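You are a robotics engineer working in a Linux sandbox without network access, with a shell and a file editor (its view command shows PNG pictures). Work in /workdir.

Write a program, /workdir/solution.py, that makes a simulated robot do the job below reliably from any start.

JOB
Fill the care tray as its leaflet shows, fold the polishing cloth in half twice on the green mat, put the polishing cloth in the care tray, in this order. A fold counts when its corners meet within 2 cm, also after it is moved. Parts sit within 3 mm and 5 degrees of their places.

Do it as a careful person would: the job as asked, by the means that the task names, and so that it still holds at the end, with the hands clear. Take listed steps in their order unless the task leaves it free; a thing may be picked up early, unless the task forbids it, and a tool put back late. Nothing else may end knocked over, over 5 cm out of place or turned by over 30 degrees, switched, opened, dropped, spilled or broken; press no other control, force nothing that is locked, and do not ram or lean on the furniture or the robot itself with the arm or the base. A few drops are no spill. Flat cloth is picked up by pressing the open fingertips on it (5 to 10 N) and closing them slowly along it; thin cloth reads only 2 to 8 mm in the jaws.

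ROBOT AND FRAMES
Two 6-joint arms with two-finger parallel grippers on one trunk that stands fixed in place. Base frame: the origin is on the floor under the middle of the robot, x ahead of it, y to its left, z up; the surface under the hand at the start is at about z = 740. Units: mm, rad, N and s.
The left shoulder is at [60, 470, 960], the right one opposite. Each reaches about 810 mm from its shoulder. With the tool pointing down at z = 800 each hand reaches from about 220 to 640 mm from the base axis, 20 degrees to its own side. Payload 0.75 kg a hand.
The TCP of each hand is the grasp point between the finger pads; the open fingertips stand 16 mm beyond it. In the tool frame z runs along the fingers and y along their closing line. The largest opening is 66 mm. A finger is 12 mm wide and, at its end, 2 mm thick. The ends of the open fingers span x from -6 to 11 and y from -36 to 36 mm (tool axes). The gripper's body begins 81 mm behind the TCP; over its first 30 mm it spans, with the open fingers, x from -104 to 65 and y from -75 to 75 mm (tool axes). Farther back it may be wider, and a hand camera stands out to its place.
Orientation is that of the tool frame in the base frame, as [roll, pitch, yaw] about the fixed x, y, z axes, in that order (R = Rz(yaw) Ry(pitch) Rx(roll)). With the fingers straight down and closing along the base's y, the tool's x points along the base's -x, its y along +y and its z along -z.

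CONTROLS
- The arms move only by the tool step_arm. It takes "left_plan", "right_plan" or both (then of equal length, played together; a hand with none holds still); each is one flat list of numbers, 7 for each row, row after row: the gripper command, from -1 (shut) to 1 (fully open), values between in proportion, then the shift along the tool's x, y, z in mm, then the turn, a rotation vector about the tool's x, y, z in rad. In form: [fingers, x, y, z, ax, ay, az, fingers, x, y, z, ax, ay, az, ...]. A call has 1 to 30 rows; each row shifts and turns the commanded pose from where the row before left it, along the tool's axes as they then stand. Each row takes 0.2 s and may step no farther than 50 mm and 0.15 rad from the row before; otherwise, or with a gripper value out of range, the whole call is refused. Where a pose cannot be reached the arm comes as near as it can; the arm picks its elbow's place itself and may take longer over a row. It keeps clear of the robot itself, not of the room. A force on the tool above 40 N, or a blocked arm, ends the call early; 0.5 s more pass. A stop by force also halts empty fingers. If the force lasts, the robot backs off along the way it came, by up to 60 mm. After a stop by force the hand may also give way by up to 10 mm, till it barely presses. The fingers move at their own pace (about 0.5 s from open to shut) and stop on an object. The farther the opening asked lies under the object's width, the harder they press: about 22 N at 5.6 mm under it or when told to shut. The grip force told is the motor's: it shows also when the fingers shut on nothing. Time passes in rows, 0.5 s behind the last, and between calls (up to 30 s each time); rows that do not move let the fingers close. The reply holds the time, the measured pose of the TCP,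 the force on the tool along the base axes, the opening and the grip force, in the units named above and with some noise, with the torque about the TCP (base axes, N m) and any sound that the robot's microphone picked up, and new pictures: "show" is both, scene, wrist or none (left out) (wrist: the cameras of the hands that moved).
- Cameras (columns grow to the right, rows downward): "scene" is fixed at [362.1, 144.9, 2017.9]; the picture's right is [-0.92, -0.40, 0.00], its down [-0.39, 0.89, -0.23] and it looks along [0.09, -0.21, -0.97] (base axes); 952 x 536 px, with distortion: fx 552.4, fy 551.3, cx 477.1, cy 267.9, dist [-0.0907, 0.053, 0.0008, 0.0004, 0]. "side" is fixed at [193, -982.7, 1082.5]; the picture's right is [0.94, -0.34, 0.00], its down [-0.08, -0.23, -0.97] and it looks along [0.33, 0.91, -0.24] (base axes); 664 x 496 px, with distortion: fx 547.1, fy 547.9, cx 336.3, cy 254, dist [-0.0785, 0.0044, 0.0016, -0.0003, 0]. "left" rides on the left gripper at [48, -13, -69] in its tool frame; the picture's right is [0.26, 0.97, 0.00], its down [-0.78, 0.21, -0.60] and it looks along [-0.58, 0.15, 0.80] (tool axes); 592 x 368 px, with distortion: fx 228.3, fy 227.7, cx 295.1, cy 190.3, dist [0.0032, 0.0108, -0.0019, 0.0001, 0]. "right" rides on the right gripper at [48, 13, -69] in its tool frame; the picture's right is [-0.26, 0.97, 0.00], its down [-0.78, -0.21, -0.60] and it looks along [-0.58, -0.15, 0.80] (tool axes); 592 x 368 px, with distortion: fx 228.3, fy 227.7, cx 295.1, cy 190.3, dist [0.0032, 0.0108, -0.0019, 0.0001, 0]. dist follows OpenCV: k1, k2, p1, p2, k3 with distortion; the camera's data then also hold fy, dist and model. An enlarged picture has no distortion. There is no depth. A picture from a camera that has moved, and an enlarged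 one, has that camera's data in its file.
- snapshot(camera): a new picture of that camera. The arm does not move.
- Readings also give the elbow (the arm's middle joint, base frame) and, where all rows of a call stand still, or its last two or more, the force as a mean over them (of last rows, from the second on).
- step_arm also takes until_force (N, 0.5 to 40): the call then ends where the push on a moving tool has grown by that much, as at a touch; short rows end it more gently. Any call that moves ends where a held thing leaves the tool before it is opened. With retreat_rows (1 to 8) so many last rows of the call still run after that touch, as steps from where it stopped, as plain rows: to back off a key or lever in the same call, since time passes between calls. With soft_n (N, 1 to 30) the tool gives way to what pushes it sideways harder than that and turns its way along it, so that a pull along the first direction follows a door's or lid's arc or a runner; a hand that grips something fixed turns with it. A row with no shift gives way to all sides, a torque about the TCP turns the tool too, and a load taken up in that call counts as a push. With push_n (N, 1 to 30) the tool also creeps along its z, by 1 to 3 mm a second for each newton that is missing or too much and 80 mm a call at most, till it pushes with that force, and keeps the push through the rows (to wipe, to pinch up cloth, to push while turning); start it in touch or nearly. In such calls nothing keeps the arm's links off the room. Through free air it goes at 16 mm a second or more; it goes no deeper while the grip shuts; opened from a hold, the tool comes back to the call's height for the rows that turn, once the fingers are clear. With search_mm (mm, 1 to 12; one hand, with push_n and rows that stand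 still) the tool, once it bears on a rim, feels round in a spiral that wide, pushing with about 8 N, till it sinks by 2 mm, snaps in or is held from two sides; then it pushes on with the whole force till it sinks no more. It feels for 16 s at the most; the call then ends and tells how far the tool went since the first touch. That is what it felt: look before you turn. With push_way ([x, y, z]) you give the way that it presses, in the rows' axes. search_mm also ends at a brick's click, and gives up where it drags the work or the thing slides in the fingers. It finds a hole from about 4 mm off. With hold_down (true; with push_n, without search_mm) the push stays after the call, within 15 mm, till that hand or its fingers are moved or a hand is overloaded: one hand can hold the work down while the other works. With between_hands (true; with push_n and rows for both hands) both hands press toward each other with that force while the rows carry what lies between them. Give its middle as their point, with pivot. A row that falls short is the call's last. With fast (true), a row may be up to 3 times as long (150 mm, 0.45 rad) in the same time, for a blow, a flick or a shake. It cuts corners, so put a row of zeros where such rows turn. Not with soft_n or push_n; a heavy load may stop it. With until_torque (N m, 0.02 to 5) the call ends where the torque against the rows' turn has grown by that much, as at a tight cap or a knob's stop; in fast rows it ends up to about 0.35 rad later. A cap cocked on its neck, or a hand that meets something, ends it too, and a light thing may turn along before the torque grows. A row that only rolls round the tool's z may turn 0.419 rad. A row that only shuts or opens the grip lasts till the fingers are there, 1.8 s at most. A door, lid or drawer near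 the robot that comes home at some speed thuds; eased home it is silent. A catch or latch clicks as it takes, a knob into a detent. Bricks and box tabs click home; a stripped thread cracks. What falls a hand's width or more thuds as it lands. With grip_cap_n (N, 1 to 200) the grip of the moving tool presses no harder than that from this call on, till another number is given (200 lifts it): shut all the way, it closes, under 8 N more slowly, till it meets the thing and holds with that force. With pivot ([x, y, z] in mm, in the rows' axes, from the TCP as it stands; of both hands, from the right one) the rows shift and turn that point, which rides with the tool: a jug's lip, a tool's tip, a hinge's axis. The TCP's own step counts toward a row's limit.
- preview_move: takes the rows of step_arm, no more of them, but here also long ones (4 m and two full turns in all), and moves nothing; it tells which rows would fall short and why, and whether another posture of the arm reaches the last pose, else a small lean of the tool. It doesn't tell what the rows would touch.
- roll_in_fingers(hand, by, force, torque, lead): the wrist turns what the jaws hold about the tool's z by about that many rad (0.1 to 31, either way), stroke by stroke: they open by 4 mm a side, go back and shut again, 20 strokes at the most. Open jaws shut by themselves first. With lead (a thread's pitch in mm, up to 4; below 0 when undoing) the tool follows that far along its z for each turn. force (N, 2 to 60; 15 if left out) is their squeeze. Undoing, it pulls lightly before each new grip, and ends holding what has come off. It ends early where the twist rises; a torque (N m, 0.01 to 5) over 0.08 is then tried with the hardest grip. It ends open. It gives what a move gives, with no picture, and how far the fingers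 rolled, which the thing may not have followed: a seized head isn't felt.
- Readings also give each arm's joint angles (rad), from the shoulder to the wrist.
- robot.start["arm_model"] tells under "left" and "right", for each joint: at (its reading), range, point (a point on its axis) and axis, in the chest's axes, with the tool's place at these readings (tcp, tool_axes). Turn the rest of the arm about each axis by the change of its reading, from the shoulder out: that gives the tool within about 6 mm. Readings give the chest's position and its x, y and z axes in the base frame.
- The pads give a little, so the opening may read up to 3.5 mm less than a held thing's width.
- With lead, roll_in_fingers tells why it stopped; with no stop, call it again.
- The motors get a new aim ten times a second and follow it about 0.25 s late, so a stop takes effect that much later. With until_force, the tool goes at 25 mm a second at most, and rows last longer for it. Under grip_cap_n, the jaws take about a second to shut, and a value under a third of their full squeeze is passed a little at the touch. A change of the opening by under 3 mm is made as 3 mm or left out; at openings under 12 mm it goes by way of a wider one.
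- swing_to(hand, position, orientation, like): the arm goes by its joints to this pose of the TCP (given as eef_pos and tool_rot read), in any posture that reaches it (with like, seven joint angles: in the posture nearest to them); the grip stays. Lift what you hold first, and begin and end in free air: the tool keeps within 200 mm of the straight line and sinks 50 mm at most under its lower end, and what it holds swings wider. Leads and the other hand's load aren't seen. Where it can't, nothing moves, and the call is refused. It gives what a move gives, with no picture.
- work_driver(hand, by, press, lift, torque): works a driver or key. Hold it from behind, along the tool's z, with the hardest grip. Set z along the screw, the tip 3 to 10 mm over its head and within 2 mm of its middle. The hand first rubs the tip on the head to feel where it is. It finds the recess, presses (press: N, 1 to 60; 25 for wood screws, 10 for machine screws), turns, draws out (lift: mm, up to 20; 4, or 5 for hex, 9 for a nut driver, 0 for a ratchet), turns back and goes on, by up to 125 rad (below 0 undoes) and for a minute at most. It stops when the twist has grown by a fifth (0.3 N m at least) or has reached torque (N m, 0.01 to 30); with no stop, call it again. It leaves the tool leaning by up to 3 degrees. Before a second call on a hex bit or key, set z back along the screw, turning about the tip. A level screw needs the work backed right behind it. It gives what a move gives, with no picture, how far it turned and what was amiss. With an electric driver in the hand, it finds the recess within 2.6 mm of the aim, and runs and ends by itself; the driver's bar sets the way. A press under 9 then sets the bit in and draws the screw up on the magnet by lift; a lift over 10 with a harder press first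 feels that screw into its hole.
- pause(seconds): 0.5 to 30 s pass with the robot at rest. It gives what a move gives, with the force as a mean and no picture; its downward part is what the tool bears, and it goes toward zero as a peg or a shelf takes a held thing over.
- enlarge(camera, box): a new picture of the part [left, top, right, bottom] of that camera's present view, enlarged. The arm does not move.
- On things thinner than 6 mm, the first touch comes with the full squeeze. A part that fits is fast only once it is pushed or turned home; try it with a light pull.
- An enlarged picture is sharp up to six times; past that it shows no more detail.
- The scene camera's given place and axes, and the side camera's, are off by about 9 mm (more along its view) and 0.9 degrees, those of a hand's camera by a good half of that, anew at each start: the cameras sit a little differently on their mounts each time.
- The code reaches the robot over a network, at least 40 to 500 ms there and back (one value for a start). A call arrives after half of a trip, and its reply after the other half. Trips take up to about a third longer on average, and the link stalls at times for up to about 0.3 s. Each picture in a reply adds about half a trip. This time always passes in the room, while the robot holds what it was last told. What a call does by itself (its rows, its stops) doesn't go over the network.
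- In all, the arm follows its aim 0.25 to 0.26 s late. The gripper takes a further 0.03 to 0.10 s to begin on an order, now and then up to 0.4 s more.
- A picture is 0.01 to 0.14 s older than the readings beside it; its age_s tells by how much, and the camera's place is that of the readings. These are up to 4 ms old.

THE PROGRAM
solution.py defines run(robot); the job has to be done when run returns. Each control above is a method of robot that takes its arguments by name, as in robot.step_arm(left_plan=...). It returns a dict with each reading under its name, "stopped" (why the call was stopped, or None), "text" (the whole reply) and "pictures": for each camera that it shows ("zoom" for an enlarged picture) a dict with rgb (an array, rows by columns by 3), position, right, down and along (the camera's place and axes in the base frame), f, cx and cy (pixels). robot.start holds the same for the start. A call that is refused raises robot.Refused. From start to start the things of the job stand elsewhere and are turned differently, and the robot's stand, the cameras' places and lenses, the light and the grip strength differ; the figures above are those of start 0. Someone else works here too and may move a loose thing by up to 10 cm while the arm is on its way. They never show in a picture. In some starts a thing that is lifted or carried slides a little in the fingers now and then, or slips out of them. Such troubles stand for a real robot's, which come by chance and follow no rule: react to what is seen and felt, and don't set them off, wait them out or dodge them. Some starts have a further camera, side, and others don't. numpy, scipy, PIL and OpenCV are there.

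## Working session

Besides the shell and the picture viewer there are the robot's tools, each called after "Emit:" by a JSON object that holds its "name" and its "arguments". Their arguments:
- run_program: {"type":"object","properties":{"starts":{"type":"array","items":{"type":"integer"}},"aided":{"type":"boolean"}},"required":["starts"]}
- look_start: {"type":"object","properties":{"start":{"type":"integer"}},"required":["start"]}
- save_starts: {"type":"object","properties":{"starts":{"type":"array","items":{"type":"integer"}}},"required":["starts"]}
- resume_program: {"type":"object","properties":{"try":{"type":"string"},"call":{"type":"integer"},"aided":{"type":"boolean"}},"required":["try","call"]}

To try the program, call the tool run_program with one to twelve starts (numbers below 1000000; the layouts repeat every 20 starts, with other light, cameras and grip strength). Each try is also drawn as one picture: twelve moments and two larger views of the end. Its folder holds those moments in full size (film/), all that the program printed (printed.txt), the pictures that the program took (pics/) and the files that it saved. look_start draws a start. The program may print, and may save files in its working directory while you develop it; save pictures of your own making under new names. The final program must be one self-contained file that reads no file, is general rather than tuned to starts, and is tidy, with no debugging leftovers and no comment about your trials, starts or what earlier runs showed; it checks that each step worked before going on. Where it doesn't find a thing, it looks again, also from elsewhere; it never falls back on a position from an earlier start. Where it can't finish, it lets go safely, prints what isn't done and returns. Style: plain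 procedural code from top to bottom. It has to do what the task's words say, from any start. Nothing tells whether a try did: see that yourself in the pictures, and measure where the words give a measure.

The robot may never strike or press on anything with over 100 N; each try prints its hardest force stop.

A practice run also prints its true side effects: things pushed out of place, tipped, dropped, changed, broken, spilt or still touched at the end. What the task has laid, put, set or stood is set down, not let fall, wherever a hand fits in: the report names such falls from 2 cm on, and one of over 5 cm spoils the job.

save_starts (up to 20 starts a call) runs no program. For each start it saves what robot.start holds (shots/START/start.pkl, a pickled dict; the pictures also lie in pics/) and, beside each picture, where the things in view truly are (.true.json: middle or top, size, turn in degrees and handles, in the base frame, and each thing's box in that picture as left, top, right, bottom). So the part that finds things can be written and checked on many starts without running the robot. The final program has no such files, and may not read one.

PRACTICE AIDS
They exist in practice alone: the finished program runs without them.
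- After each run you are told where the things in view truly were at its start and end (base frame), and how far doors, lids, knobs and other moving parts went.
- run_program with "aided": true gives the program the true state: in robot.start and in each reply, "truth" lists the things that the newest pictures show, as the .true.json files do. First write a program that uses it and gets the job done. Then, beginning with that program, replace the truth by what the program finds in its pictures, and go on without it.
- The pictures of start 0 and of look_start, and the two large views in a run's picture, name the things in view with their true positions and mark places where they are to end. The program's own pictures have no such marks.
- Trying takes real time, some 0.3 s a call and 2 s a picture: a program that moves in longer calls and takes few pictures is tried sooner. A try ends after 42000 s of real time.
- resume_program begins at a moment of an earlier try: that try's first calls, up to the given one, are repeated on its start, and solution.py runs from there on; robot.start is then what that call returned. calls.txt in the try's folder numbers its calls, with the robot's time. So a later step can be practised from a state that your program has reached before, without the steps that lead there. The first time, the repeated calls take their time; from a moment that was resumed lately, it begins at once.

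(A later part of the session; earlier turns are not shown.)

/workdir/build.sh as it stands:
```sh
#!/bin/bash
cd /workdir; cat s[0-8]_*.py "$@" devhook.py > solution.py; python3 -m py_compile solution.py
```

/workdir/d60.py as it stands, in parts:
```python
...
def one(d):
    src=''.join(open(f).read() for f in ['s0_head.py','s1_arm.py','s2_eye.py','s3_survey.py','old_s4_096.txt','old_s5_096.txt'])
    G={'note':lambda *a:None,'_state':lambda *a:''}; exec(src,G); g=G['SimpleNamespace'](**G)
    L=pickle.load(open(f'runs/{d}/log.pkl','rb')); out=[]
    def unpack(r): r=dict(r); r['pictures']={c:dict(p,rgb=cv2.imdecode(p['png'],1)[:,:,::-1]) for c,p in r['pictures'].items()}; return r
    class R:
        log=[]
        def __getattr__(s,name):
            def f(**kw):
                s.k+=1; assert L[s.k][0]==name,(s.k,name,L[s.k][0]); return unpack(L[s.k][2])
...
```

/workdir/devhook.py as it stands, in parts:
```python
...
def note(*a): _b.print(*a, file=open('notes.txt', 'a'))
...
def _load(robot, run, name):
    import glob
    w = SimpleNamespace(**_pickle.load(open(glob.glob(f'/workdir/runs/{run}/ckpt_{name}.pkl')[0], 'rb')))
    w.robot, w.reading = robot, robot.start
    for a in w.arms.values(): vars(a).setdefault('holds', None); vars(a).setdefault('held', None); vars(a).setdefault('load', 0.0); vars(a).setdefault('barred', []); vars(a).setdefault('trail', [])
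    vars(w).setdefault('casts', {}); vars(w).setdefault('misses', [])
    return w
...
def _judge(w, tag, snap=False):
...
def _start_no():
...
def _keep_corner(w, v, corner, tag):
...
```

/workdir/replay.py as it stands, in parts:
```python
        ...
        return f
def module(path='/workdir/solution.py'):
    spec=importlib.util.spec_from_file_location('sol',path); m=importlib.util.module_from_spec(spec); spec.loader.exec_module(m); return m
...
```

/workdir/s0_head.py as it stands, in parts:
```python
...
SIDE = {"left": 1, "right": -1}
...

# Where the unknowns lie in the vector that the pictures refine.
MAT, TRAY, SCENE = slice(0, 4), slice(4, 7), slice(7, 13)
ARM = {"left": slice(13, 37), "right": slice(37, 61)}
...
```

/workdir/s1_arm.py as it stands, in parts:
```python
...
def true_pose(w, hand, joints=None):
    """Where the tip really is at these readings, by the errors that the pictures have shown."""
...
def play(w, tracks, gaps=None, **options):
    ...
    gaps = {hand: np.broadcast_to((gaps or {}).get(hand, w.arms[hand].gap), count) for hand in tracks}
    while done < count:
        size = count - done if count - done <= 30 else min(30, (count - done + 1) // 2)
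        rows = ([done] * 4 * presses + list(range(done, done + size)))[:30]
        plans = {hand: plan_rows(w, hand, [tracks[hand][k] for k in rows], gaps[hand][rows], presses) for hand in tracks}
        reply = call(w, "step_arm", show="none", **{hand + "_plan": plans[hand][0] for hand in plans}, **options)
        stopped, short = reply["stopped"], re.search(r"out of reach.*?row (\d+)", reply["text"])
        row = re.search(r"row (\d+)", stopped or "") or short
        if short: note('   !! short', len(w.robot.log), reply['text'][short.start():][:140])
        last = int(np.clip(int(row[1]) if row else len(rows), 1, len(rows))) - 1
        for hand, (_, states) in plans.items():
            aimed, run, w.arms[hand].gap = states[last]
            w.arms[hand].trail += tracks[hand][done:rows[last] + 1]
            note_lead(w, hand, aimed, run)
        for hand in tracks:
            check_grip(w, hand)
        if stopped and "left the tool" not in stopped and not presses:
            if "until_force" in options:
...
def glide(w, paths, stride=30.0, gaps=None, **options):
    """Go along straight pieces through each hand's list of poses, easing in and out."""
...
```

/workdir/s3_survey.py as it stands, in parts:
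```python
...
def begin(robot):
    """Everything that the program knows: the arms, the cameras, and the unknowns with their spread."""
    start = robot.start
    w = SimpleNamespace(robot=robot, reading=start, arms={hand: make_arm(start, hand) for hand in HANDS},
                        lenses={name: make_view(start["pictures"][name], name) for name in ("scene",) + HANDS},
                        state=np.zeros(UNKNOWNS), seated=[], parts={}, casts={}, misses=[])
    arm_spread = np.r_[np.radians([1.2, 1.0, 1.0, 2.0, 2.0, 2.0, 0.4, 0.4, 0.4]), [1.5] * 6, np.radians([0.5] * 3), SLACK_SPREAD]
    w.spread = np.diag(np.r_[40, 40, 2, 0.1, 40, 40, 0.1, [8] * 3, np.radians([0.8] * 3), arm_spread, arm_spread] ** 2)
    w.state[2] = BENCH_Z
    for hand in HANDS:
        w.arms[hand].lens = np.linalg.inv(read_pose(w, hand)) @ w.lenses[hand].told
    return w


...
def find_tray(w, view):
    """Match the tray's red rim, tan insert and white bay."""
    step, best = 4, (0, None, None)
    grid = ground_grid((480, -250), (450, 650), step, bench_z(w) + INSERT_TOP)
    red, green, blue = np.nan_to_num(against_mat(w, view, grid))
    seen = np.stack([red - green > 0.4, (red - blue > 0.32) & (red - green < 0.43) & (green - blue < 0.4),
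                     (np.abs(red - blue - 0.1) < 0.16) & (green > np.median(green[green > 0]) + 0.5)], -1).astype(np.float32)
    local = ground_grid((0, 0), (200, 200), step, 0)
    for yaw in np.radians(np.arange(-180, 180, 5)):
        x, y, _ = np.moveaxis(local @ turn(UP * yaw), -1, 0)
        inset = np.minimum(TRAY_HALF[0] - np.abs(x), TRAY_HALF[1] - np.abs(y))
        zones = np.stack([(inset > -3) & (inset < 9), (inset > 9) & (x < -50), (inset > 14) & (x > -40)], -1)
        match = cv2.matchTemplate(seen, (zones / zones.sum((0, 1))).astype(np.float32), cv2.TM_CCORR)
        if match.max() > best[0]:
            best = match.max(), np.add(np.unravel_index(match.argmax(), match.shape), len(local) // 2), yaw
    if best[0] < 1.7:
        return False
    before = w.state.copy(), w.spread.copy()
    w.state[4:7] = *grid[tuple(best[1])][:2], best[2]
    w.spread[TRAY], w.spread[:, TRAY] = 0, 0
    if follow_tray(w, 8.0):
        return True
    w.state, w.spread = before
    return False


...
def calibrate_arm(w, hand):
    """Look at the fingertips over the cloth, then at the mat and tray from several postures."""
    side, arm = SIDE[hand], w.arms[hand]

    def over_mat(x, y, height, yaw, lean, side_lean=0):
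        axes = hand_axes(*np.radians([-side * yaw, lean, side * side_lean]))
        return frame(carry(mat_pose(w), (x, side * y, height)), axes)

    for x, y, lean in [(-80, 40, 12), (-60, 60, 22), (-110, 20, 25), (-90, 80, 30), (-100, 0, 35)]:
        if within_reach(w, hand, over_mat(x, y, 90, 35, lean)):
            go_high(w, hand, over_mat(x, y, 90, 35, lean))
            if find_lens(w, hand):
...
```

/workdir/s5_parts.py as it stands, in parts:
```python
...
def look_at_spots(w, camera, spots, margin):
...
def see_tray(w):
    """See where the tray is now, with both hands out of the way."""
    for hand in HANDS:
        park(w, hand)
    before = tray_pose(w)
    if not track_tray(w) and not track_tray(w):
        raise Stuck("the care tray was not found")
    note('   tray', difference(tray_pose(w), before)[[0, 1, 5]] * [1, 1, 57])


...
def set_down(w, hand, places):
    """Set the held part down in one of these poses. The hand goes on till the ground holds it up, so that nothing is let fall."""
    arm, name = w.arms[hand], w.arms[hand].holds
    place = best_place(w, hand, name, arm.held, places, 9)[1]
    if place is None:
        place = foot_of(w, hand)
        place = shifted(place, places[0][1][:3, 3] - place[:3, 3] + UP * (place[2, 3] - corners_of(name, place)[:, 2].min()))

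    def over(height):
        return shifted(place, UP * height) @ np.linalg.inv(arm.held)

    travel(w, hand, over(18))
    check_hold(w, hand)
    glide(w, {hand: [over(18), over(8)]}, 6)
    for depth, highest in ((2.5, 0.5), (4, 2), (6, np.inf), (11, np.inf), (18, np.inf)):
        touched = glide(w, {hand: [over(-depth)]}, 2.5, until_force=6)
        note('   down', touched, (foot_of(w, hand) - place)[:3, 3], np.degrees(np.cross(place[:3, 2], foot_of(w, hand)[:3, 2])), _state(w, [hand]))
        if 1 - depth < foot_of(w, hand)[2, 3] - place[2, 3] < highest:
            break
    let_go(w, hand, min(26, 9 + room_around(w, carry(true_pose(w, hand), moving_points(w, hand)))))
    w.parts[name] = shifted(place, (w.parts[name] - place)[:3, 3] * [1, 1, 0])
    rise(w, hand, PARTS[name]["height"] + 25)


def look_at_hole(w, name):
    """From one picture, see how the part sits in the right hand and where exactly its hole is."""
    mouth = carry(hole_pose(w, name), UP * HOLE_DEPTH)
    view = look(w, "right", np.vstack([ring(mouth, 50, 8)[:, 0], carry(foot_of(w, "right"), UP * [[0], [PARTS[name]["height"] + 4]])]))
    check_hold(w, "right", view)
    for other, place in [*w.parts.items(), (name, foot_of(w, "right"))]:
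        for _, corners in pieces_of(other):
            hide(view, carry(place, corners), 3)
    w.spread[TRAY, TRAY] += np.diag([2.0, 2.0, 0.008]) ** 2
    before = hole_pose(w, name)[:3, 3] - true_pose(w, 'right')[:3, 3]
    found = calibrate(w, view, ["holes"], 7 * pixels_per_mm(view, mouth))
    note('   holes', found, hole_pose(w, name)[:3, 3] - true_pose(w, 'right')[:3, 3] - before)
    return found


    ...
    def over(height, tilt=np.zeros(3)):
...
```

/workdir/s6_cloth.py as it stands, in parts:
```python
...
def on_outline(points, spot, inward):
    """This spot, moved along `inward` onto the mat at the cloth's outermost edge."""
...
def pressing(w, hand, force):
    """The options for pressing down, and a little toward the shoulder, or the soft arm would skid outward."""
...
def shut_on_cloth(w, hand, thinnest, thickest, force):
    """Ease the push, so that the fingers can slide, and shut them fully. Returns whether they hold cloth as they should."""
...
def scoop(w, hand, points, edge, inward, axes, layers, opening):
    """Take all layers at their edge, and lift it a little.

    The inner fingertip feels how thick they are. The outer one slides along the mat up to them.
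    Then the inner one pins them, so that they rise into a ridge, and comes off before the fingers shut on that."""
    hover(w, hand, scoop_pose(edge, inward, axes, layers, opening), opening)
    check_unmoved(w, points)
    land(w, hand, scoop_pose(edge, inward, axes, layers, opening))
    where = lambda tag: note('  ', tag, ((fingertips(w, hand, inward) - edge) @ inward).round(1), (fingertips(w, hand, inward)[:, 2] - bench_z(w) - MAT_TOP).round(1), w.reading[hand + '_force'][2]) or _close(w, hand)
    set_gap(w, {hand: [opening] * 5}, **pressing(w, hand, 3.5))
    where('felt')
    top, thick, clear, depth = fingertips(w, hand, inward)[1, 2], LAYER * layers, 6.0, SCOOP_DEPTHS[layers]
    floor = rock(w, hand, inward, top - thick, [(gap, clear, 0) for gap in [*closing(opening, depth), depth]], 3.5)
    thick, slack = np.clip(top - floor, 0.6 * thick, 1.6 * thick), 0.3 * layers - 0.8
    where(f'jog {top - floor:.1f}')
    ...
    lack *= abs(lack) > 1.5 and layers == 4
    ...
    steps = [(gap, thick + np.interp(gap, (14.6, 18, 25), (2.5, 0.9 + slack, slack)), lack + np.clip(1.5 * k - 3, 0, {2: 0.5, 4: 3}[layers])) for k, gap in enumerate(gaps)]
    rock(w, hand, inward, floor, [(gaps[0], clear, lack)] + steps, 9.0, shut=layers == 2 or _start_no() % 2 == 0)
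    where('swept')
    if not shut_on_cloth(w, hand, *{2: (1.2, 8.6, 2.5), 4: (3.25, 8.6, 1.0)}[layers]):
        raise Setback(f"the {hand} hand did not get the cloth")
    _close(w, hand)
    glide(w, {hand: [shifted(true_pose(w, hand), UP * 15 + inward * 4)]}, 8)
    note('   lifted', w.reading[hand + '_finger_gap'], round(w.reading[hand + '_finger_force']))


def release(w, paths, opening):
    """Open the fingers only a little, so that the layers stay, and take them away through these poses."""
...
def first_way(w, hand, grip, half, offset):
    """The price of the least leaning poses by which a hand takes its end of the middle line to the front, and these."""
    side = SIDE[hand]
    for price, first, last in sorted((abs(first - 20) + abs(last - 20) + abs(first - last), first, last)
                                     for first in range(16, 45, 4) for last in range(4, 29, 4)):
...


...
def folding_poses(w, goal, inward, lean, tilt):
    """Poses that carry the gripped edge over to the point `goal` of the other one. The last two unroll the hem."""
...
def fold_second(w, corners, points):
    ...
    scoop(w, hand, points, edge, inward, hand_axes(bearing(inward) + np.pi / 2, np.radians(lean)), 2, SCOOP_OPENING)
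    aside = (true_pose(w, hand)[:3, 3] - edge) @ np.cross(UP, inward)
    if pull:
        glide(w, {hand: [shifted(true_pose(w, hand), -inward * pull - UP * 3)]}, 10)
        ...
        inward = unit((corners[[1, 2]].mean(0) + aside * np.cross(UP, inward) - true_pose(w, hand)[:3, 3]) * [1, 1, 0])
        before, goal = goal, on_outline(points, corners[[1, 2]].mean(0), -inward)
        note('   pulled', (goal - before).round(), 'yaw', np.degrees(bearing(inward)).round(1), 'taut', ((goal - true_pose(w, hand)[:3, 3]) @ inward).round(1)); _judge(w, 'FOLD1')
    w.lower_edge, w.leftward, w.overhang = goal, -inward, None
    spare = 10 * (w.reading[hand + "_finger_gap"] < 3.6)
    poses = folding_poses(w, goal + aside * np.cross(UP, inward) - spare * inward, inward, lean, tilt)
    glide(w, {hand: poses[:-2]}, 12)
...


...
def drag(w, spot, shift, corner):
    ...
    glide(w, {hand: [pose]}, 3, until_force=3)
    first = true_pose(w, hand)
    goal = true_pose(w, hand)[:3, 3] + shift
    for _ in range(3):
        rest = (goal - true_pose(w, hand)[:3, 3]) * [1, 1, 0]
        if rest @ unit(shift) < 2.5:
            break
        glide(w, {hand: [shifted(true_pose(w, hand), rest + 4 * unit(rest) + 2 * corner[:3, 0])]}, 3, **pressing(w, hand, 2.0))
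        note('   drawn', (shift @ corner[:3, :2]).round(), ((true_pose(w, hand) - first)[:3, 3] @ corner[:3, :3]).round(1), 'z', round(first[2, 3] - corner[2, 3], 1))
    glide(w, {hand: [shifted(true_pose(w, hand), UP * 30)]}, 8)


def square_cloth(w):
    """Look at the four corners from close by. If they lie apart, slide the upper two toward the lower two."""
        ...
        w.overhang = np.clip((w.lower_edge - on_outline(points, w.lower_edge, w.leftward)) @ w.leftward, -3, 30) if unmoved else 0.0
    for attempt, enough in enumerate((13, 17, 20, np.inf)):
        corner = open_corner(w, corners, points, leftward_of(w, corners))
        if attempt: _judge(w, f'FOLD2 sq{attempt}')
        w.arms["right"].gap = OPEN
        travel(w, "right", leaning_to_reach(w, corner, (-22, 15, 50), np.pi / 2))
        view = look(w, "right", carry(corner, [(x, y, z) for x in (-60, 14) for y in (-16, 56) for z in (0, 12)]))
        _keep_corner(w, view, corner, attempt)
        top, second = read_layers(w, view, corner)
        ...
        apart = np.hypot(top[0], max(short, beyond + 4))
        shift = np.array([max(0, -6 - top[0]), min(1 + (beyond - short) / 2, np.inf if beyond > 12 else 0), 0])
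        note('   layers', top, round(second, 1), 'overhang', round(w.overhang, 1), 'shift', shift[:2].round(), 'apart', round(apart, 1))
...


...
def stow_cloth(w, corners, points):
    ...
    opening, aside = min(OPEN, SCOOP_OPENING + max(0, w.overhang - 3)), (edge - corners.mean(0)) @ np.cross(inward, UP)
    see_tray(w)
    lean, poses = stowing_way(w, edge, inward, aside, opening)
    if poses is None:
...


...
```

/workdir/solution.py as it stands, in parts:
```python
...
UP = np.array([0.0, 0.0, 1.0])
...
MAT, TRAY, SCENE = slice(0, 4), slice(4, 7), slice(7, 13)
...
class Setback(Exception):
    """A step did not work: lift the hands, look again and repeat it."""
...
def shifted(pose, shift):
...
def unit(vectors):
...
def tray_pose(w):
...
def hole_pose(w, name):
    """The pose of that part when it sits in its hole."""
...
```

View /workdir/v/a.png

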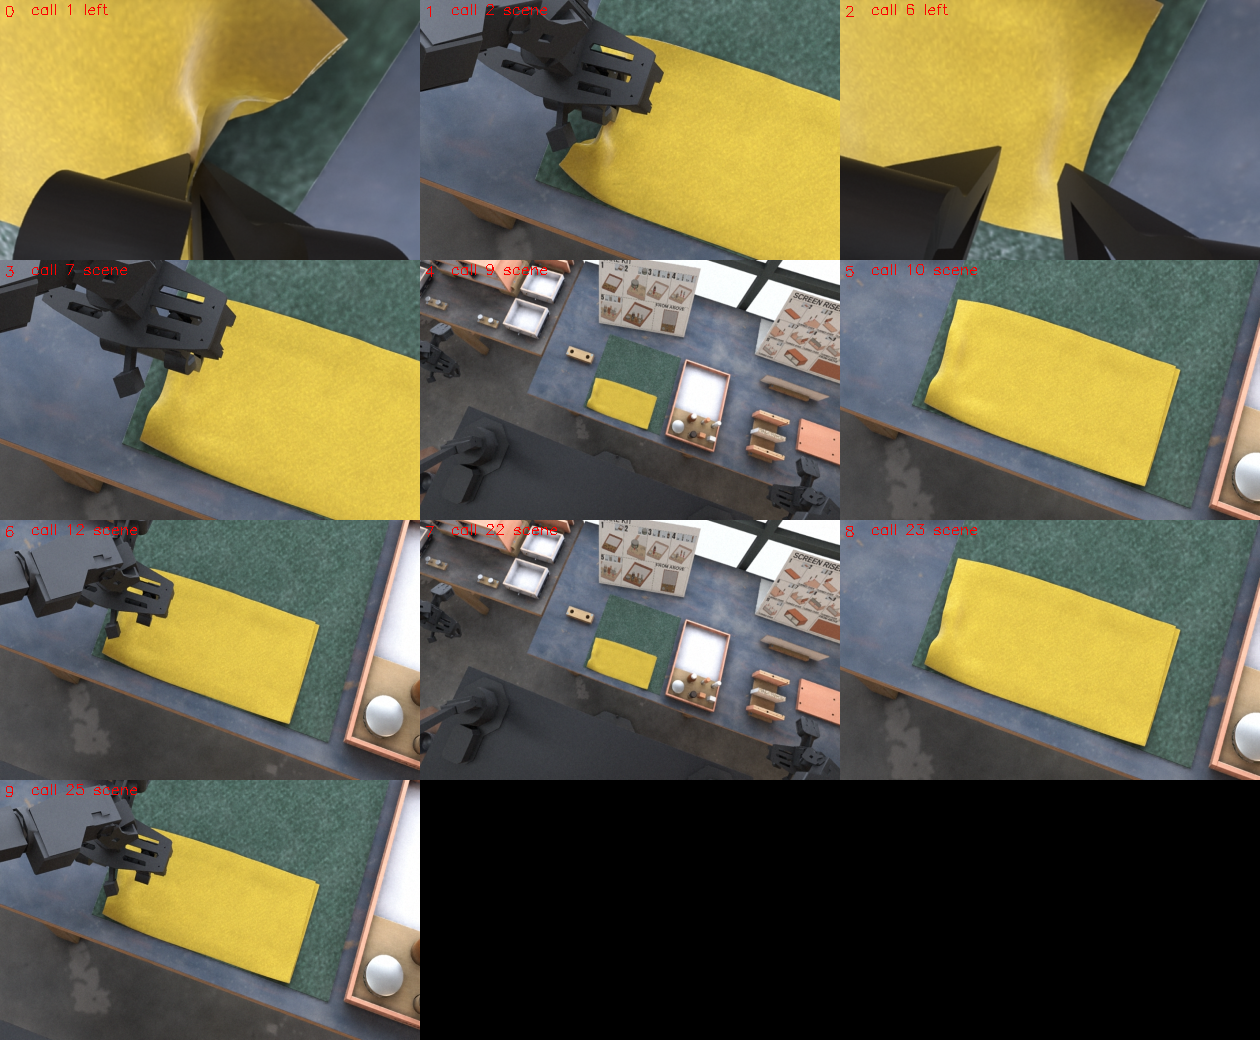

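```bash
cd /workdir; cat > d72.py <<'EOF'
import glob,re,sys,numpy as np,ast
for d in sorted(sum([glob.glob(f'runs/{r}_start*') for r in sys.argv[1:]],[])):
    try: t=open(d+'/notes.txt').read()
    except: continue
    parts=re.split(r'   corner (?=\[\[)',t)[1:]
    for a,b in zip(parts,parts[1:]):
        A,B=(np.array(ast.literal_eval(x.split('\n')[0])) for x in (a,b)); A=A-A[1]; B=B-B[1]
        dr=re.findall(r'drawn \[(.*?)\] \[(.*?)\] z (\S+)',a)
        if not dr: continue
        f=lambda s:np.array(s.split(),float).round().astype(int).tolist()
        print(d[5:8],d[-3:],'NL,FL,FR',A[[0,3,2]].tolist(),'ask',f(dr[0][0]),'went',[f(x[1]) for x in dr],'z',dr[0][2],'moved',(B-A)[[0,3,2]].tolist())
EOF
python3 d72.py 091 092 093 094 095 096 097 098 099 102 | sed 's/, /,/g'
```

```text
Traceback (most recent call last):
  File "/workdir/d72.py", line 7, in <module>
    A,B=(np.array(ast.literal_eval(x.split('\n')[0])) for x in (a,b)); A=A-A[1]; B=B-B[1]
    ^^^
  File "/workdir/d72.py", line 7, in <genexpr>
    A,B=(np.array(ast.literal_eval(x.split('\n')[0])) for x in (a,b)); A=A-A[1]; B=B-B[1]
                  ~~~~~~~~~~~~~~~~^^^^^^^^^^^^^^^^^^
SyntaxError: invalid syntax
```

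```bash
cd /workdir; sed -i "s/x.split('\\\\n')\[0\])/x[:x.index(']]')+2])/" d72.py; python3 d72.py 091 092 093 094 095 096 097 098 099 102 | sed 's/, /,/g'
```

```text
091 207 NL,FL,FR [[-20,-5],[-13,-20],[1,3]] ask [16,13] went [[17,16,0]] z 6.0 moved [[20,19],[21,19],[12,12]]
091 207 NL,FL,FR [[0,14],[8,-1],[13,15]] ask [7,-7] went [[2,-2,0],[12,-9,1]] z 5.7 moved [[11,-1],[6,-1],[2,-1]]
091 207 NL,FL,FR [[11,13],[14,-2],[15,14]] ask [-2,-7] went [[-2,-4,0]] z 6.4 moved [[-5,-8],[-5,-6],[0,2]]
096 400 NL,FL,FR [[0,22],[0,8],[-1,4]] ask [0,-16] went [[-2,-9,0],[2,-18,0]] z 4.6 moved [[0,-15],[-2,-7],[0,-2]]
096 406 NL,FL,FR [[-20,14],[-14,-5],[1,5]] ask [13,-9] went [[13,-8,-1]] z 5.6 moved [[14,-5],[9,-1],[0,0]]
096 406 NL,FL,FR [[-6,9],[-5,-6],[1,5]] ask [0,-5] went [[-2,-4,-1]] z 5.5 moved [[-6,-9],[-6,-7],[-2,-2]]
096 406 NL,FL,FR [[-12,0],[-11,-13],[-1,3]] ask [4,0] went [[4,1,-1]] z 6.2 moved [[4,1],[1,0],[0,0]]
096 408 NL,FL,FR [[-5,12],[-2,6],[1,3]] ask [0,-7] went [[-3,-6,0]] z 4.2 moved [[-2,-8],[-3,-6],[-1,-2]]
096 410 NL,FL,FR [[-11,22],[-5,6],[2,7]] ask [7,-15] went [[1,-10,-4],[10,-18,-4]] z 9.8 moved [[6,-12],[2,-7],[1,-6]]
098 413 NL,FL,FR [[-10,30],[-2,12],[9,13]] ask [12,-22] went [[1,-13,-7],[23,-35,-6]] z 12.0 moved [[16,-13],[8,-10],[5,-8]]
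098 413 NL,FL,FR [[6,17],[6,2],[14,5]] ask [1,-11] went [[-2,-4,-1],[2,-10,-1]] z 6.5 moved [[1,-3],[-1,-1],[-1,-1]]
098 414 NL,FL,FR [[10,39],[2,16],[6,11]] ask [0,-25] went [[-7,-21,-1],[3,-29,-1]] z 6.3 moved [[1,-28],[4,-22],[3,-8]]
098 421 NL,FL,FR [[3,14],[3,11],[1,2]] ask [0,-12] went [[-4,-8,-1],[0,-12,-1]] z 6.8 moved [[-1,-14],[1,-12],[0,-2]]
099 414 NL,FL,FR [[0,20],[-4,4],[4,11]] ask [0,-11] went [[-4,-11,-3]] z 7.8 moved [[-5,-17],[-5,-15],[-1,-6]]
102 413 NL,FL,FR [[-11,26],[-7,8],[3,8]] ask [8,-18] went [[-2,-12,-10],[19,-28,-10]] z 14.9 moved [[15,-15],[10,-9],[4,-5]]
```

```bash
cd /workdir; cat d53.py | head -30; python3 d53.py 090 092 096 097 098 099 102 | cut -c1-210
```

```text
import glob,re,sys
rows=[]
for d in sorted(sum([glob.glob(f'runs/{r}_*') for r in sys.argv[1:]],[])):
    try: t=open(d+'/notes.txt').read()
    except: continue
    for m in re.finditer(r'carry: (.*?)\n(.*?)(?=carry|\Z)',t,re.S):
        b=m[2]; g=lambda p:(re.findall(p,b) or [''])
        sw=g(r'swept \[(.*?)\] \[(.*?)\] (\S+)')[0]; felt=g(r'felt \[(.*?)\] \[(.*?)\] (\S+)')[0]; jog=g(r'jog (\S+) \[(.*?)\] \[(.*?)\] (\S+)')[0]
        if not sw or not jog: continue
        pre=re.findall(r'FOLD2.* worst (\d+) from FR: NR (\[.*?\]) NL (\[.*?\]) FL (\[.*?\])',t[:m.start()]); post=re.findall(r'BAY worst (\d+) from FR: NR (\[.*?\]) NL (\[.*?\]) FL (\[.*?\])',b)
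        dl=' '.join(','.join(str(y-x) for x,y in zip(eval(p)[:2],eval(q)[:2])) for p,q in zip(pre[-1][1:],post[0][1:])) if pre and post else ''
        lf=g(r'lifted (\S+ \S+)')[0]; cl=g(r'closed (\S+ \S+)')[0]; sh=g(r'shut (\S+ \S+)')[0]
        rows.append((float(sw[0].split()[1]), re.sub(' +',' ',f"{d[5:8]}_{d[-3:]} oh{m[1].split()[-1]} f {felt[0].split()[1]} j {jog[2].split()[0]} {jog[1].split()[1]} sw {sw[0]} c {cl.split()[:1]} s {sh} l {lf.split()[:1]} {pre[-1][0] if pre else ''}->{post[0][0] if post else ''} {dl}")))
for _,r in sorted(rows): print(r)
102_413 oh-1.0 f 42.7 j 0.6 41. sw 18.7 30.5 c ['12.2'] s 4.0 30 l ['3.6'] 14->13 2,1 9,-9 6,-7
090_207 oh19.5 f 39.5 j 2. 32.1 sw 25.6 31.2 c ['6.1'] s 6.3 26 l ['5.4'] 29->37 6,11 10,-1 10,-1
096_405 oh-1.4 f 42.1 j 1.3 39.9 sw 20.1 32.5 c ['13.0'] s 4.0 14 l ['4.0'] 11->14 4,12 10,2 9,2
096_401 oh-1.0 f 42.8 j 2.7 42.1 sw 20.4 32.7 c ['13.2'] s 6.2 13 l ['3.8'] 14->9 0,5 4,0 3,0
090_208 oh-3.5 f 40. j 1.5 36.8 sw 24.3 33.1 c ['9.4'] s 9.4 28 l [] 15-> 
098_425 oh-2.0 f 39.5 j 0.9 37.4 sw 21.5 34.5 c ['14.0'] s 4.8 21 l ['4.8'] 9->13 4,13 6,4 4,4
096_408 oh-0.3 f 40.6 j 0.8 36.2 sw 27.1 34.8 c ['8.1'] s 7.8 17 l ['7.5'] 16->11 2,2 5,3 4,2
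098_413 oh-3.0 f 40.3 j 0.8 32.1 sw 21.9 34.8 c ['13.2'] s 6.3 14 l ['6.3'] 21->27 0,4 16,4 10,4
098_421 oh-1.9 f 41.7 j 1.8 40.5 sw 21.1 34.8 c ['14.4'] s 4.4 21 l ['3.6'] 11->16 1,1 9,-8 4,-12
096_403 oh-1.8 f 42.1 j 1.1 39.4 sw 23. 35.4 c ['13.0'] s 4.0 27 l ['4.0'] 15->9 -1,4 4,0 2,-1
098_416 oh-1.8 f 39.4 j 1. 37.8 sw 29.5 35.4 c ['6.5'] s 3.8 30 l ['3.8'] 16->12 1,6 9,-1 6,-1
096_410 oh6.6 f 42.3 j 1.8 40.2 sw 31.6 35.9 c ['4.6'] s 4.5 33 l ['3.8'] 16->22 -8,1 13,2 5,2
099_414 oh-3.0 f 43.4 j 1.2 42.6 sw 32.4 36.1 c ['3.9'] s 3.7 27 l ['3.7'] 21->21 3,6 8,0 3,-2
098_419 oh-1.0 f 42.8 j 1.1 38.7 sw 22.9 36.5 c ['14.0'] s 6.2 24 l ['5.9'] 12->12 -1,1 5,2 1,0
098_415 oh-2.0 f 41.3 j 0.2 39. sw 23.2 36.6 c ['14.2'] s 4.3 23 l ['4.3'] 13->9 -3,3 4,-1 3,-1
090_211 oh6.8 f 41.9 j 1.6 38.9 sw 31.2 36.7 c ['5.8'] s 4.6 24 l ['4.5'] 20->19 -6,5 8,9 6,13
090_203 oh-1.2 f 42.5 j 0.9 40.4 sw 29.2 37.3 c ['8.6'] s 7.8 14 l ['7.8'] 13->12 1,2 7,7 4,4
090_202 oh8.6 f 43. j 1.4 40.8 sw 29.1 37.5 c ['9.1'] s 9.1 32 l [] 9-> 
090_212 oh-1.2 f 41.7 j 1.7 41. sw 33.9 37.7 c ['4.0'] s 4.0 21 l ['4.0'] 12->10 1,7 3,5 2,5
090_213 oh0.0 f 40.1 j 1.8 35.5 sw 35.4 37.8 c ['2.6'] s 2.6 23 l ['2.6'] 32->273 7,4 68,-240 67,-230
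090_205 oh-0.9 f 41.5 j 0.9 37.8 sw 34.6 37.9 c ['3.6'] s 3.6 24 l ['3.6'] 12->9 1,8 5,0 2,-1
090_208 oh-2.1 f 43.3 j 1. 35.6 sw 34.5 38.1 c ['3.8'] s 3.8 29 l ['3.8'] 15->15 0,2 11,9 4,5
098_414 oh-2.9 f 42.2 j 0.9 38.3 sw 33.4 38.3 c ['5.3'] s 4.2 27 l ['3.9'] 17->25 1,4 13,1 5,0
098_412 oh-3.0 f 43.3 j 0.9 37.9 sw 30.4 38.4 c ['8.5'] s 4.0 33 l ['4.0'] 13->10 3,6 5,1 3,3
098_418 oh-1.6 f 42.8 j 0.7 37.4 sw 30.6 38.5 c ['8.4'] s 7.6 16 l ['7.2'] 14->12 2,2 6,4 3,4
096_402 oh-2.2 f 41. j 0.8 39.9 sw 31.4 38.6 c ['7.7'] s 6.6 12 l ['3.9'] 14->12 -1,3 2,1 1,-1
097_407 oh-2.0 f 43.8 j 1.5 38.9 sw 26.9 38.7 c ['12.9'] s 4.1 26 l ['4.1'] 17->20 1,4 6,6 4,5
096_409 oh-2.1 f 42.9 j 0.8 40.1 sw 26.5 39. c ['13.5'] s 4.6 17 l ['4.3'] 16->13 -2,3 9,6 8,6
090_208 oh2.3 f 41. j 1. 32.5 sw 29.1 39.1 c ['10.9'] s 10.9 30 l [] 15-> 
096_400 oh5.3 f 41.5 j 0.6 39.5 sw 31.8 39.6 c ['8.4'] s 7.6 15 l ['7.6'] 14->14 0,4 5,5 4,4
098_417 oh-1.8 f 42.4 j 1.5 36. sw 26.2 39.7 c ['14.1'] s 3.7 28 l ['3.7'] 14->7 -1,4 5,-2 4,-3
096_404 oh-2.0 f 42.6 j 1.2 38.4 sw 33.4 39.8 c ['6.8'] s 4.1 24 l ['4.1'] 14->11 2,5 4,3 4,3
097_402 oh-2.0 f 42.4 j 1.4 39.2 sw 36.4 39.9 c ['3.7'] s 3.7 33 l ['3.7'] 14->9 1,5 6,0 3,-1
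098_420 oh-1.7 f 42.3 j 0.6 40.1 sw 33.3 40.2 c ['7.6'] s 4.0 34 l ['4.0'] 16->14 1,2 7,2 6,2
098_430 oh-1.8 f 42.7 j 0.8 36.6 sw 35.2 40.3 c ['5.4'] s 4.1 12 l ['3.7'] 14->9 -1,5 3,-1 1,-2
090_202 oh0.0 f 42.1 j 1.2 35.9 sw 33.8 40.5 c ['7.2'] s 6.8 20 l ['6.5'] 9->21 -6,2 11,8 5,4
096_406 oh-0.1 f 40.4 j 0.7 36.2 sw 37.7 41.3 c ['3.9'] s 3.9 33 l ['3.9'] 20->20 1,11 7,10 5,7
090_209 oh14.7 f 42.7 j 1.2 35.6 sw 35.8 43.1 c ['8.1'] s 7.3 11 l ['7.3'] 22->20 -1,2 0,6 -10,11
```

```bash
cd /workdir; mkdir -p bak; cp s[0-8]_*.py bak/; python3 - <<'EOF'
import re
def sub(f,a,b,n=1):
    s=open(f).read(); assert s.count(a)>=1,(f,a); assert n==0 or s.count(a)==n,(f,a,s.count(a)); open(f,'w').write(s.replace(a,b))
f='s6_cloth.py'
sub(f,"shut=layers == 2 or _start_no() % 2 == 0)","shut=layers == 2)")
sub(f,"""    note('   lifted', w.reading[hand + '_finger_gap'], round(w.reading[hand + '_finger_force']))
""","""    note('   lifted', w.reading[hand + '_finger_gap'], round(w.reading[hand + '_finger_force']))
    if w.reading[hand + "_finger_gap"] < thinnest:
        raise Setback(f"a layer of the cloth slid out of the {hand} hand")
""")
sub(f,"""    if not shut_on_cloth(w, hand, *{2: (1.2, 8.6, 2.5), 4: (3.25, 8.6, 1.0)}[layers]):
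""","""    thinnest, push = {2: (1.2, 2.5), 4: (3.25, 1.0)}[layers]
    if not shut_on_cloth(w, hand, thinnest, 8.6, push):
""")
sub(f,"""    aside = (true_pose(w, hand)[:3, 3] - edge) @ np.cross(UP, inward)
    if pull:""","""    thin = w.reading[hand + "_finger_gap"] < 3.6
    if thin and not w.scooped_again:
        w.scooped_again = True
        raise Setback(f"the {hand} hand may hold only the upper layer")
    aside = (true_pose(w, hand)[:3, 3] - edge) @ np.cross(UP, inward)
    if pull:""")
sub(f,"""    spare = 10 * (w.reading[hand + "_finger_gap"] < 3.6)
    poses = folding_poses(w, goal + aside * np.cross(UP, inward) - spare * inward, inward, lean, tilt)""",
"""    poses = folding_poses(w, goal + aside * np.cross(UP, inward) - 10 * thin * inward, inward, lean, tilt)""")
sub(f,"""        before, goal = goal, on_outline(points, corners[[1, 2]].mean(0), -inward)
""","""        before = goal  # DEV
        goal = on_outline(points, corners[[1, 2]].mean(0), -inward)
""")
sub(f,"""    first = true_pose(w, hand)
    goal = true_pose(w, hand)[:3, 3] + shift
    for _ in range(3):
        rest = (goal - true_pose(w, hand)[:3, 3]) * [1, 1, 0]
        if rest @ unit(shift) < 2.5:
            break
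        glide(w, {hand: [shifted(true_pose(w, hand), rest + 4 * unit(rest) + 2 * corner[:3, 0])]}, 3, **pressing(w, hand, 2.0))
""","""    first = true_pose(w, hand)  # DEV
    goal, stroke = true_pose(w, hand)[:3, 3] + shift, shift + 4 * unit(shift) + 2 * corner[:3, 0]
    for _ in range(3):
        glide(w, {hand: [shifted(true_pose(w, hand), stroke)]}, 3, **pressing(w, hand, 2.0))
""")
sub(f,"""'z', round(first[2, 3] - corner[2, 3], 1))
""","""'z', round(first[2, 3] - corner[2, 3], 1))
        stroke = (goal - true_pose(w, hand)[:3, 3]) * [1, 1, 0]
        if stroke @ unit(shift) < 2.5:
            break
""")
sub(f,"enumerate((13, 17, 20, np.inf))","enumerate((13, 16, 18, 20, np.inf))")
sub(f,"max(0, -6 - top[0])","max(0, -8 - top[0])")
sub(f,"""    where = lambda tag: note(""","""    _where = lambda tag: note(""")
s=open(f).read(); s=re.sub(r"^    where\(","    _where(",s,flags=re.M); s=s.replace("""    for attempt, enough in enumerate((13, 16, 18, 20, np.inf)):
""","""    for enough in (13, 16, 18, 20, np.inf):
""").replace("""        if attempt: _judge(w, f'FOLD2 sq{attempt}')
""","""        if enough > 13: _judge(w, f'FOLD2 sq{enough}')  # DEV
""").replace("_keep_corner(w, view, corner, attempt)","_keep_corner(w, view, corner, enough)"); open(f,'w').write(s)
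sub('s3_survey.py',"seated=[], parts={}, casts={}, misses=[])","seated=[], parts={}, casts={}, misses=[],\n                        scooped_again=False, lower_edge=np.zeros(3), leftward=np.zeros(3), overhang=0.0)")
f='s5_parts.py'
sub(f,"""    before = tray_pose(w)
    if not track_tray""","""    before = tray_pose(w)  # DEV
    if not track_tray""")
sub(f,"""        touched = glide(w, {hand: [over(-depth)]}, 2.5, until_force=6)
        note('   down', touched, ""","""        glide(w, {hand: [over(-depth)]}, 2.5, until_force=6)
        note('   down', """)
sub(f,"""    before = hole_pose(w, name)[:3, 3] - true_pose(w, 'right')[:3, 3]
""","""    before = hole_pose(w, name)[:3, 3] - true_pose(w, 'right')[:3, 3]  # DEV
""")
sub(f,'''    see_tray(w)
    view = look_at_spots(w, "scene", [hole_pose''','''    before = w.state.copy()
    see_tray(w)
    if np.linalg.norm((w.state - before)[TRAY] * [1, 1, 130]) < 5:
        w.state = before
        w.parts.update({name: hole_pose(w, name) for name in w.seated})
    view = look_at_spots(w, "scene", [hole_pose''')
sub('s1_arm.py',"""reply['text'][short.start():][:140])
""","""reply['text'][short.start():][:140])  # DEV
""")
sub('devhook.py',"vars(w).setdefault('casts', {});","vars(w).setdefault('scooped_again', False); vars(w).setdefault('casts', {});")
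EOF
cat > final.py <<'EOF'
# build the clean program
import glob,re,py_compile,sys
src=''.join(open(f).read() for f in sorted(glob.glob('/workdir/s[0-8]_*.py')))
out=[l for l in src.split('\n') if not (re.match(r'\s*(note\(|_[a-z]\w*(\(| = ))',l) or l.endswith('# DEV'))]
src=re.sub(r'\n{4,}','\n\n\n','\n'.join(out)).rstrip()+'\n'
dst=sys.argv[1] if len(sys.argv)>1 else '/workdir/solution.py'
open(dst,'w').write(src); py_compile.compile(dst,doraise=True)
import ast,builtins
tree=ast.parse(src); top={n.name for n in tree.body if isinstance(n,(ast.FunctionDef,ast.ClassDef))}|{x.id for n in tree.body if isinstance(n,ast.Assign) for t in n.targets for x in ast.walk(t) if isinstance(x,ast.Name)}|{(a.asname or a.name) for n in tree.body if isinstance(n,(ast.Import,ast.ImportFrom)) for a in n.names}
used={x.id for x in ast.walk(tree) if isinstance(x,ast.Name) and isinstance(x.ctx,ast.Load)}
print('unused top:',sorted(top-used-{'run'}))
for f in tree.body:
    if isinstance(f,ast.FunctionDef):
        st={x.id for x in ast.walk(f) if isinstance(x,ast.Name) and isinstance(x.ctx,ast.Store)}|{a.arg for x in ast.walk(f) if isinstance(x,ast.arguments) for a in x.args+x.kwonlyargs+[y for y in (x.vararg,x.kwarg) if y]}|{x.name for x in ast.walk(f) if isinstance(x,(ast.FunctionDef,ast.ExceptHandler)) and x is not f and x.name}
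        ld={x.id for x in ast.walk(f) if isinstance(x,ast.Name) and isinstance(x.ctx,ast.Load)}
        if ld-st-top-set(dir(builtins)): print('UNDEFINED',f.name,ld-st-top-set(dir(builtins)))
        if st-ld-{'_'}: print('unused',f.name,st-ld-{'_'})
print(len(src.split('\n')),'lines; longest',max(map(len,src.split('\n'))))
EOF
python3 final.py v/clean.py; grep -n "note\|DEV\|_judge" v/clean.py
```

```text
unused top: ['MAT']
unused calibrate_arm {'arm'}
unused folding_poses {'w'}
1974 lines; longest 172
288:def note_lead(w, hand, aimed, run):
322:            note_lead(w, hand, aimed, run)
1382:    """Look whether the part under the right hand sits down in its hole, and note where it is."""
```

```bash
cd /workdir; python3 - <<'EOF'
def sub(f,a,b,n=1):
    s=open(f).read(); assert s.count(a)>=1,(f,a); assert n==0 or s.count(a)==n,(f,a,s.count(a)); open(f,'w').write(s.replace(a,b))
sub('s0_head.py',"""# Where the unknowns lie in the vector that the pictures refine.
MAT, TRAY, SCENE = slice(0, 4), slice(4, 7), slice(7, 13)""","""# Where the unknowns lie in the vector that the pictures refine. The first four are the mat's x, y, z and yaw.
TRAY, SCENE = slice(4, 7), slice(7, 13)""")
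sub('s3_survey.py',"side, arm = SIDE[hand], w.arms[hand]\n","side = SIDE[hand]\n")
sub('s6_cloth.py',"folding_poses(w, ","folding_poses(",0)
EOF
python3 final.py
```

```text
unused top: []
1974 lines; longest 172
```

Emit:
{"name": "run_program", "arguments": {"starts": [440,447,453]}}

```text
start 440: the program ran to its end; ended at 760 s after 335 calls; force stops 0; side effects: none; picture: runs/103_start440/film.png
truly, at the start (base frame, mm): polish tin middle [408.0, 77.0, 759.0], turned 51.0 degrees; oil bottle middle [417.0, 250.0, 784.0], turned 156.0 degrees; wax brush middle [477.0, 109.0, 781.0], turned 90.0 degrees; beech touch up pen middle [550.0, 120.0, 792.0], turned -90.0 degrees; white touch up pen middle [550.0, 200.0, 792.0], turned -90.0 degrees; beech filler stick middle [453.0, 163.0, 770.0], turned -42.0 degrees; white filler stick middle [630.0, 123.0, 770.0], turned 21.0 degrees; polishing cloth middle [532.0, -113.0, 744.0], its own corners [[380.0, 14.0, 743.0], [397.0, -263.0, 743.0], [683.0, -231.0, 743.0], [668.0, 24.0, 743.0]], 94% lying open; green mat top [520.0, -115.0, 742.0], turned -90.0 degrees; care tray top [576.0, -420.0, 744.0], turned -90.0 degrees; small drawer box middle [620.0, 480.0, 762.0], turned -90.0 degrees; care tray middle [520.0, -420.0, 755.0], turned -90.0 degrees
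truly, at the end (base frame, mm): polish tin middle [397.0, -355.0, 764.0], turned 31.0 degrees; oil bottle middle [445.0, -401.0, 790.0], turned 86.0 degrees; wax brush middle [382.0, -417.0, 787.0], turned 34.0 degrees; beech touch up pen middle [451.0, -456.0, 794.0], turned -129.0 degrees; white touch up pen middle [450.0, -500.0, 794.0], turned -137.0 degrees; beech filler stick middle [395.0, -456.0, 776.0], turned -91.0 degrees; white filler stick middle [395.0, -501.0, 776.0], turned -91.0 degrees; polishing cloth middle [572.0, -434.0, 749.0], its own corners [[638.0, -498.0, 759.0], [636.0, -507.0, 746.0], [630.0, -508.0, 747.0], [636.0, -503.0, 759.0]], 26% lying open; green mat top [520.0, -115.0, 742.0], turned -90.0 degrees; care tray top [576.0, -420.0, 744.0], turned -90.0 degrees; riser side middle [415.0, -730.0, 780.0], turned 90.0 degrees; riser divider middle [485.0, -730.0, 780.0], turned 90.0 degrees; care tray middle [520.0, -420.0, 755.0], turned -90.0 degrees; riser side middle [555.0, -730.0, 780.0], turned 90.0 degrees
The parts and the folded cloth are in the tray.

start 447: the program ran to its end; ended at 814 s after 366 calls; force stops 0; side effects: none; picture: runs/103_start447/film.png
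truly, at the start (base frame, mm): polish tin middle [297.0, 352.0, 758.0], turned -122.0 degrees; oil bottle middle [494.0, 353.0, 784.0], turned -66.0 degrees; wax brush middle [673.0, 273.0, 781.0], turned -173.0 degrees; beech touch up pen middle [450.0, 270.0, 792.0], turned -90.0 degrees; white touch up pen middle [450.0, 350.0, 792.0], turned -90.0 degrees; beech filler stick middle [375.0, 408.0, 770.0], turned 78.0 degrees; white filler stick middle [295.0, 229.0, 770.0], turned 102.0 degrees; polishing cloth middle [425.0, 51.0, 744.0], its own corners [[266.0, 169.0, 743.0], [299.0, -106.0, 743.0], [582.0, -58.0, 743.0], [553.0, 196.0, 743.0]], 94% lying open; green mat top [420.0, 35.0, 742.0], turned -90.0 degrees; care tray top [476.0, -270.0, 744.0], turned -90.0 degrees; care tray middle [420.0, -270.0, 755.0], turned -90.0 degrees
truly, at the end (base frame, mm): polish tin middle [298.0, -204.0, 764.0], turned 153.0 degrees; oil bottle middle [346.0, -249.0, 790.0], turned -124.0 degrees; wax brush middle [282.0, -267.0, 787.0], turned 109.0 degrees; beech touch up pen middle [350.0, -306.0, 794.0], turned -133.0 degrees; white touch up pen middle [350.0, -350.0, 794.0], turned -132.0 degrees; beech filler stick middle [294.0, -307.0, 776.0], turned 91.0 degrees; white filler stick middle [295.0, -350.0, 776.0], turned 90.0 degrees; polishing cloth middle [470.0, -276.0, 748.0], its own corners [[536.0, -345.0, 753.0], [533.0, -343.0, 745.0], [535.0, -344.0, 747.0], [531.0, -350.0, 750.0]], 26% lying open; green mat top [420.0, 35.0, 742.0], turned -90.0 degrees; care tray top [476.0, -270.0, 744.0], turned -90.0 degrees; riser side middle [315.0, -580.0, 780.0], turned 90.0 degrees; riser divider middle [385.0, -580.0, 780.0], turned 90.0 degrees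; riser side middle [455.0, -580.0, 780.0], turned 90.0 degrees; small drawer box middle [520.0, 630.0, 762.0], turned -90.0 degrees; care tray middle [420.0, -270.0, 755.0], turned -90.0 degrees; riser back middle [615.0, -660.0, 780.0], turned -90.0 degrees
The parts and the folded cloth are in the tray.

start 453: the program ran to its end; ended at 739 s after 368 calls; force stops 0; side effects: none; picture: runs/103_start453/film.png
truly, at the start (base frame, mm): polish tin middle [644.0, 268.0, 758.0], turned -165.0 degrees; oil bottle middle [691.0, 182.0, 784.0], turned -3.0 degrees; wax brush middle [467.0, 283.0, 781.0], turned -112.0 degrees; beech touch up pen middle [550.0, 220.0, 792.0], turned -90.0 degrees; white touch up pen middle [550.0, 300.0, 792.0], turned -90.0 degrees; beech filler stick middle [399.0, 352.0, 770.0], turned -49.0 degrees; white filler stick middle [613.0, 351.0, 770.0], turned -53.0 degrees; polishing cloth middle [528.0, -30.0, 744.0], its own corners [[375.0, 96.0, 743.0], [394.0, -181.0, 743.0], [679.0, -147.0, 743.0], [664.0, 108.0, 743.0]], 94% lying open; green mat top [520.0, -15.0, 742.0], turned -90.0 degrees; care tray top [576.0, -320.0, 744.0], turned -90.0 degrees
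truly, at the end (base frame, mm): polish tin middle [398.0, -255.0, 764.0], turned 159.0 degrees; oil bottle middle [446.0, -301.0, 790.0], turned -60.0 degrees; wax brush middle [382.0, -316.0, 787.0], turned 173.0 degrees; beech touch up pen middle [451.0, -355.0, 794.0], turned -147.0 degrees; white touch up pen middle [450.0, -399.0, 794.0], turned -146.0 degrees; beech filler stick middle [395.0, -356.0, 776.0], turned -89.0 degrees; white filler stick middle [396.0, -399.0, 776.0], turned -90.0 degrees; polishing cloth middle [574.0, -328.0, 748.0], its own corners [[646.0, -394.0, 752.0], [637.0, -391.0, 745.0], [640.0, -390.0, 747.0], [641.0, -406.0, 749.0]], 27% lying open; green mat top [520.0, -15.0, 742.0], turned -90.0 degrees; care tray top [576.0, -320.0, 744.0], turned -90.0 degrees; riser side middle [415.0, -630.0, 780.0], turned 90.0 degrees; riser divider middle [485.0, -630.0, 780.0], turned 90.0 degrees; riser side middle [555.0, -630.0, 780.0], turned 90.0 degrees; care tray middle [520.0, -320.0, 755.0], turned -90.0 degrees; small drawer box middle [620.0, 580.0, 762.0], turned -90.0 degrees
Trying again: the left hand may hold only the upper layer.
The parts and the folded cloth are in the tray.
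```

View /workdir/runs/103_start440/film.png

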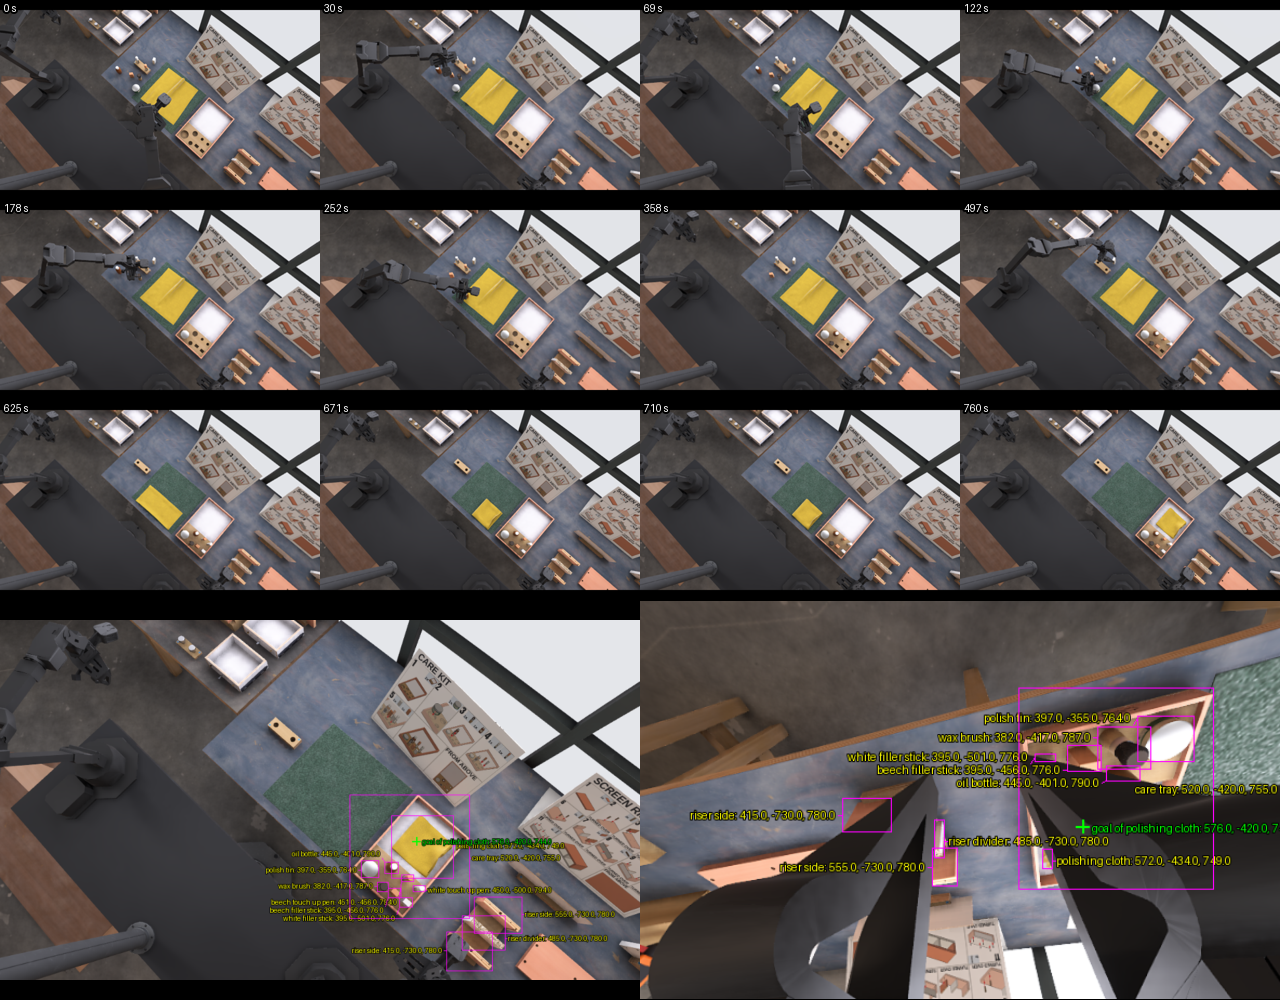

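```bash
cd /workdir; cp solution.py good_103.py; ls runs/103_start440
```

```text
calls.txt
film
film.png
pics
printed.txt
solution.py
```

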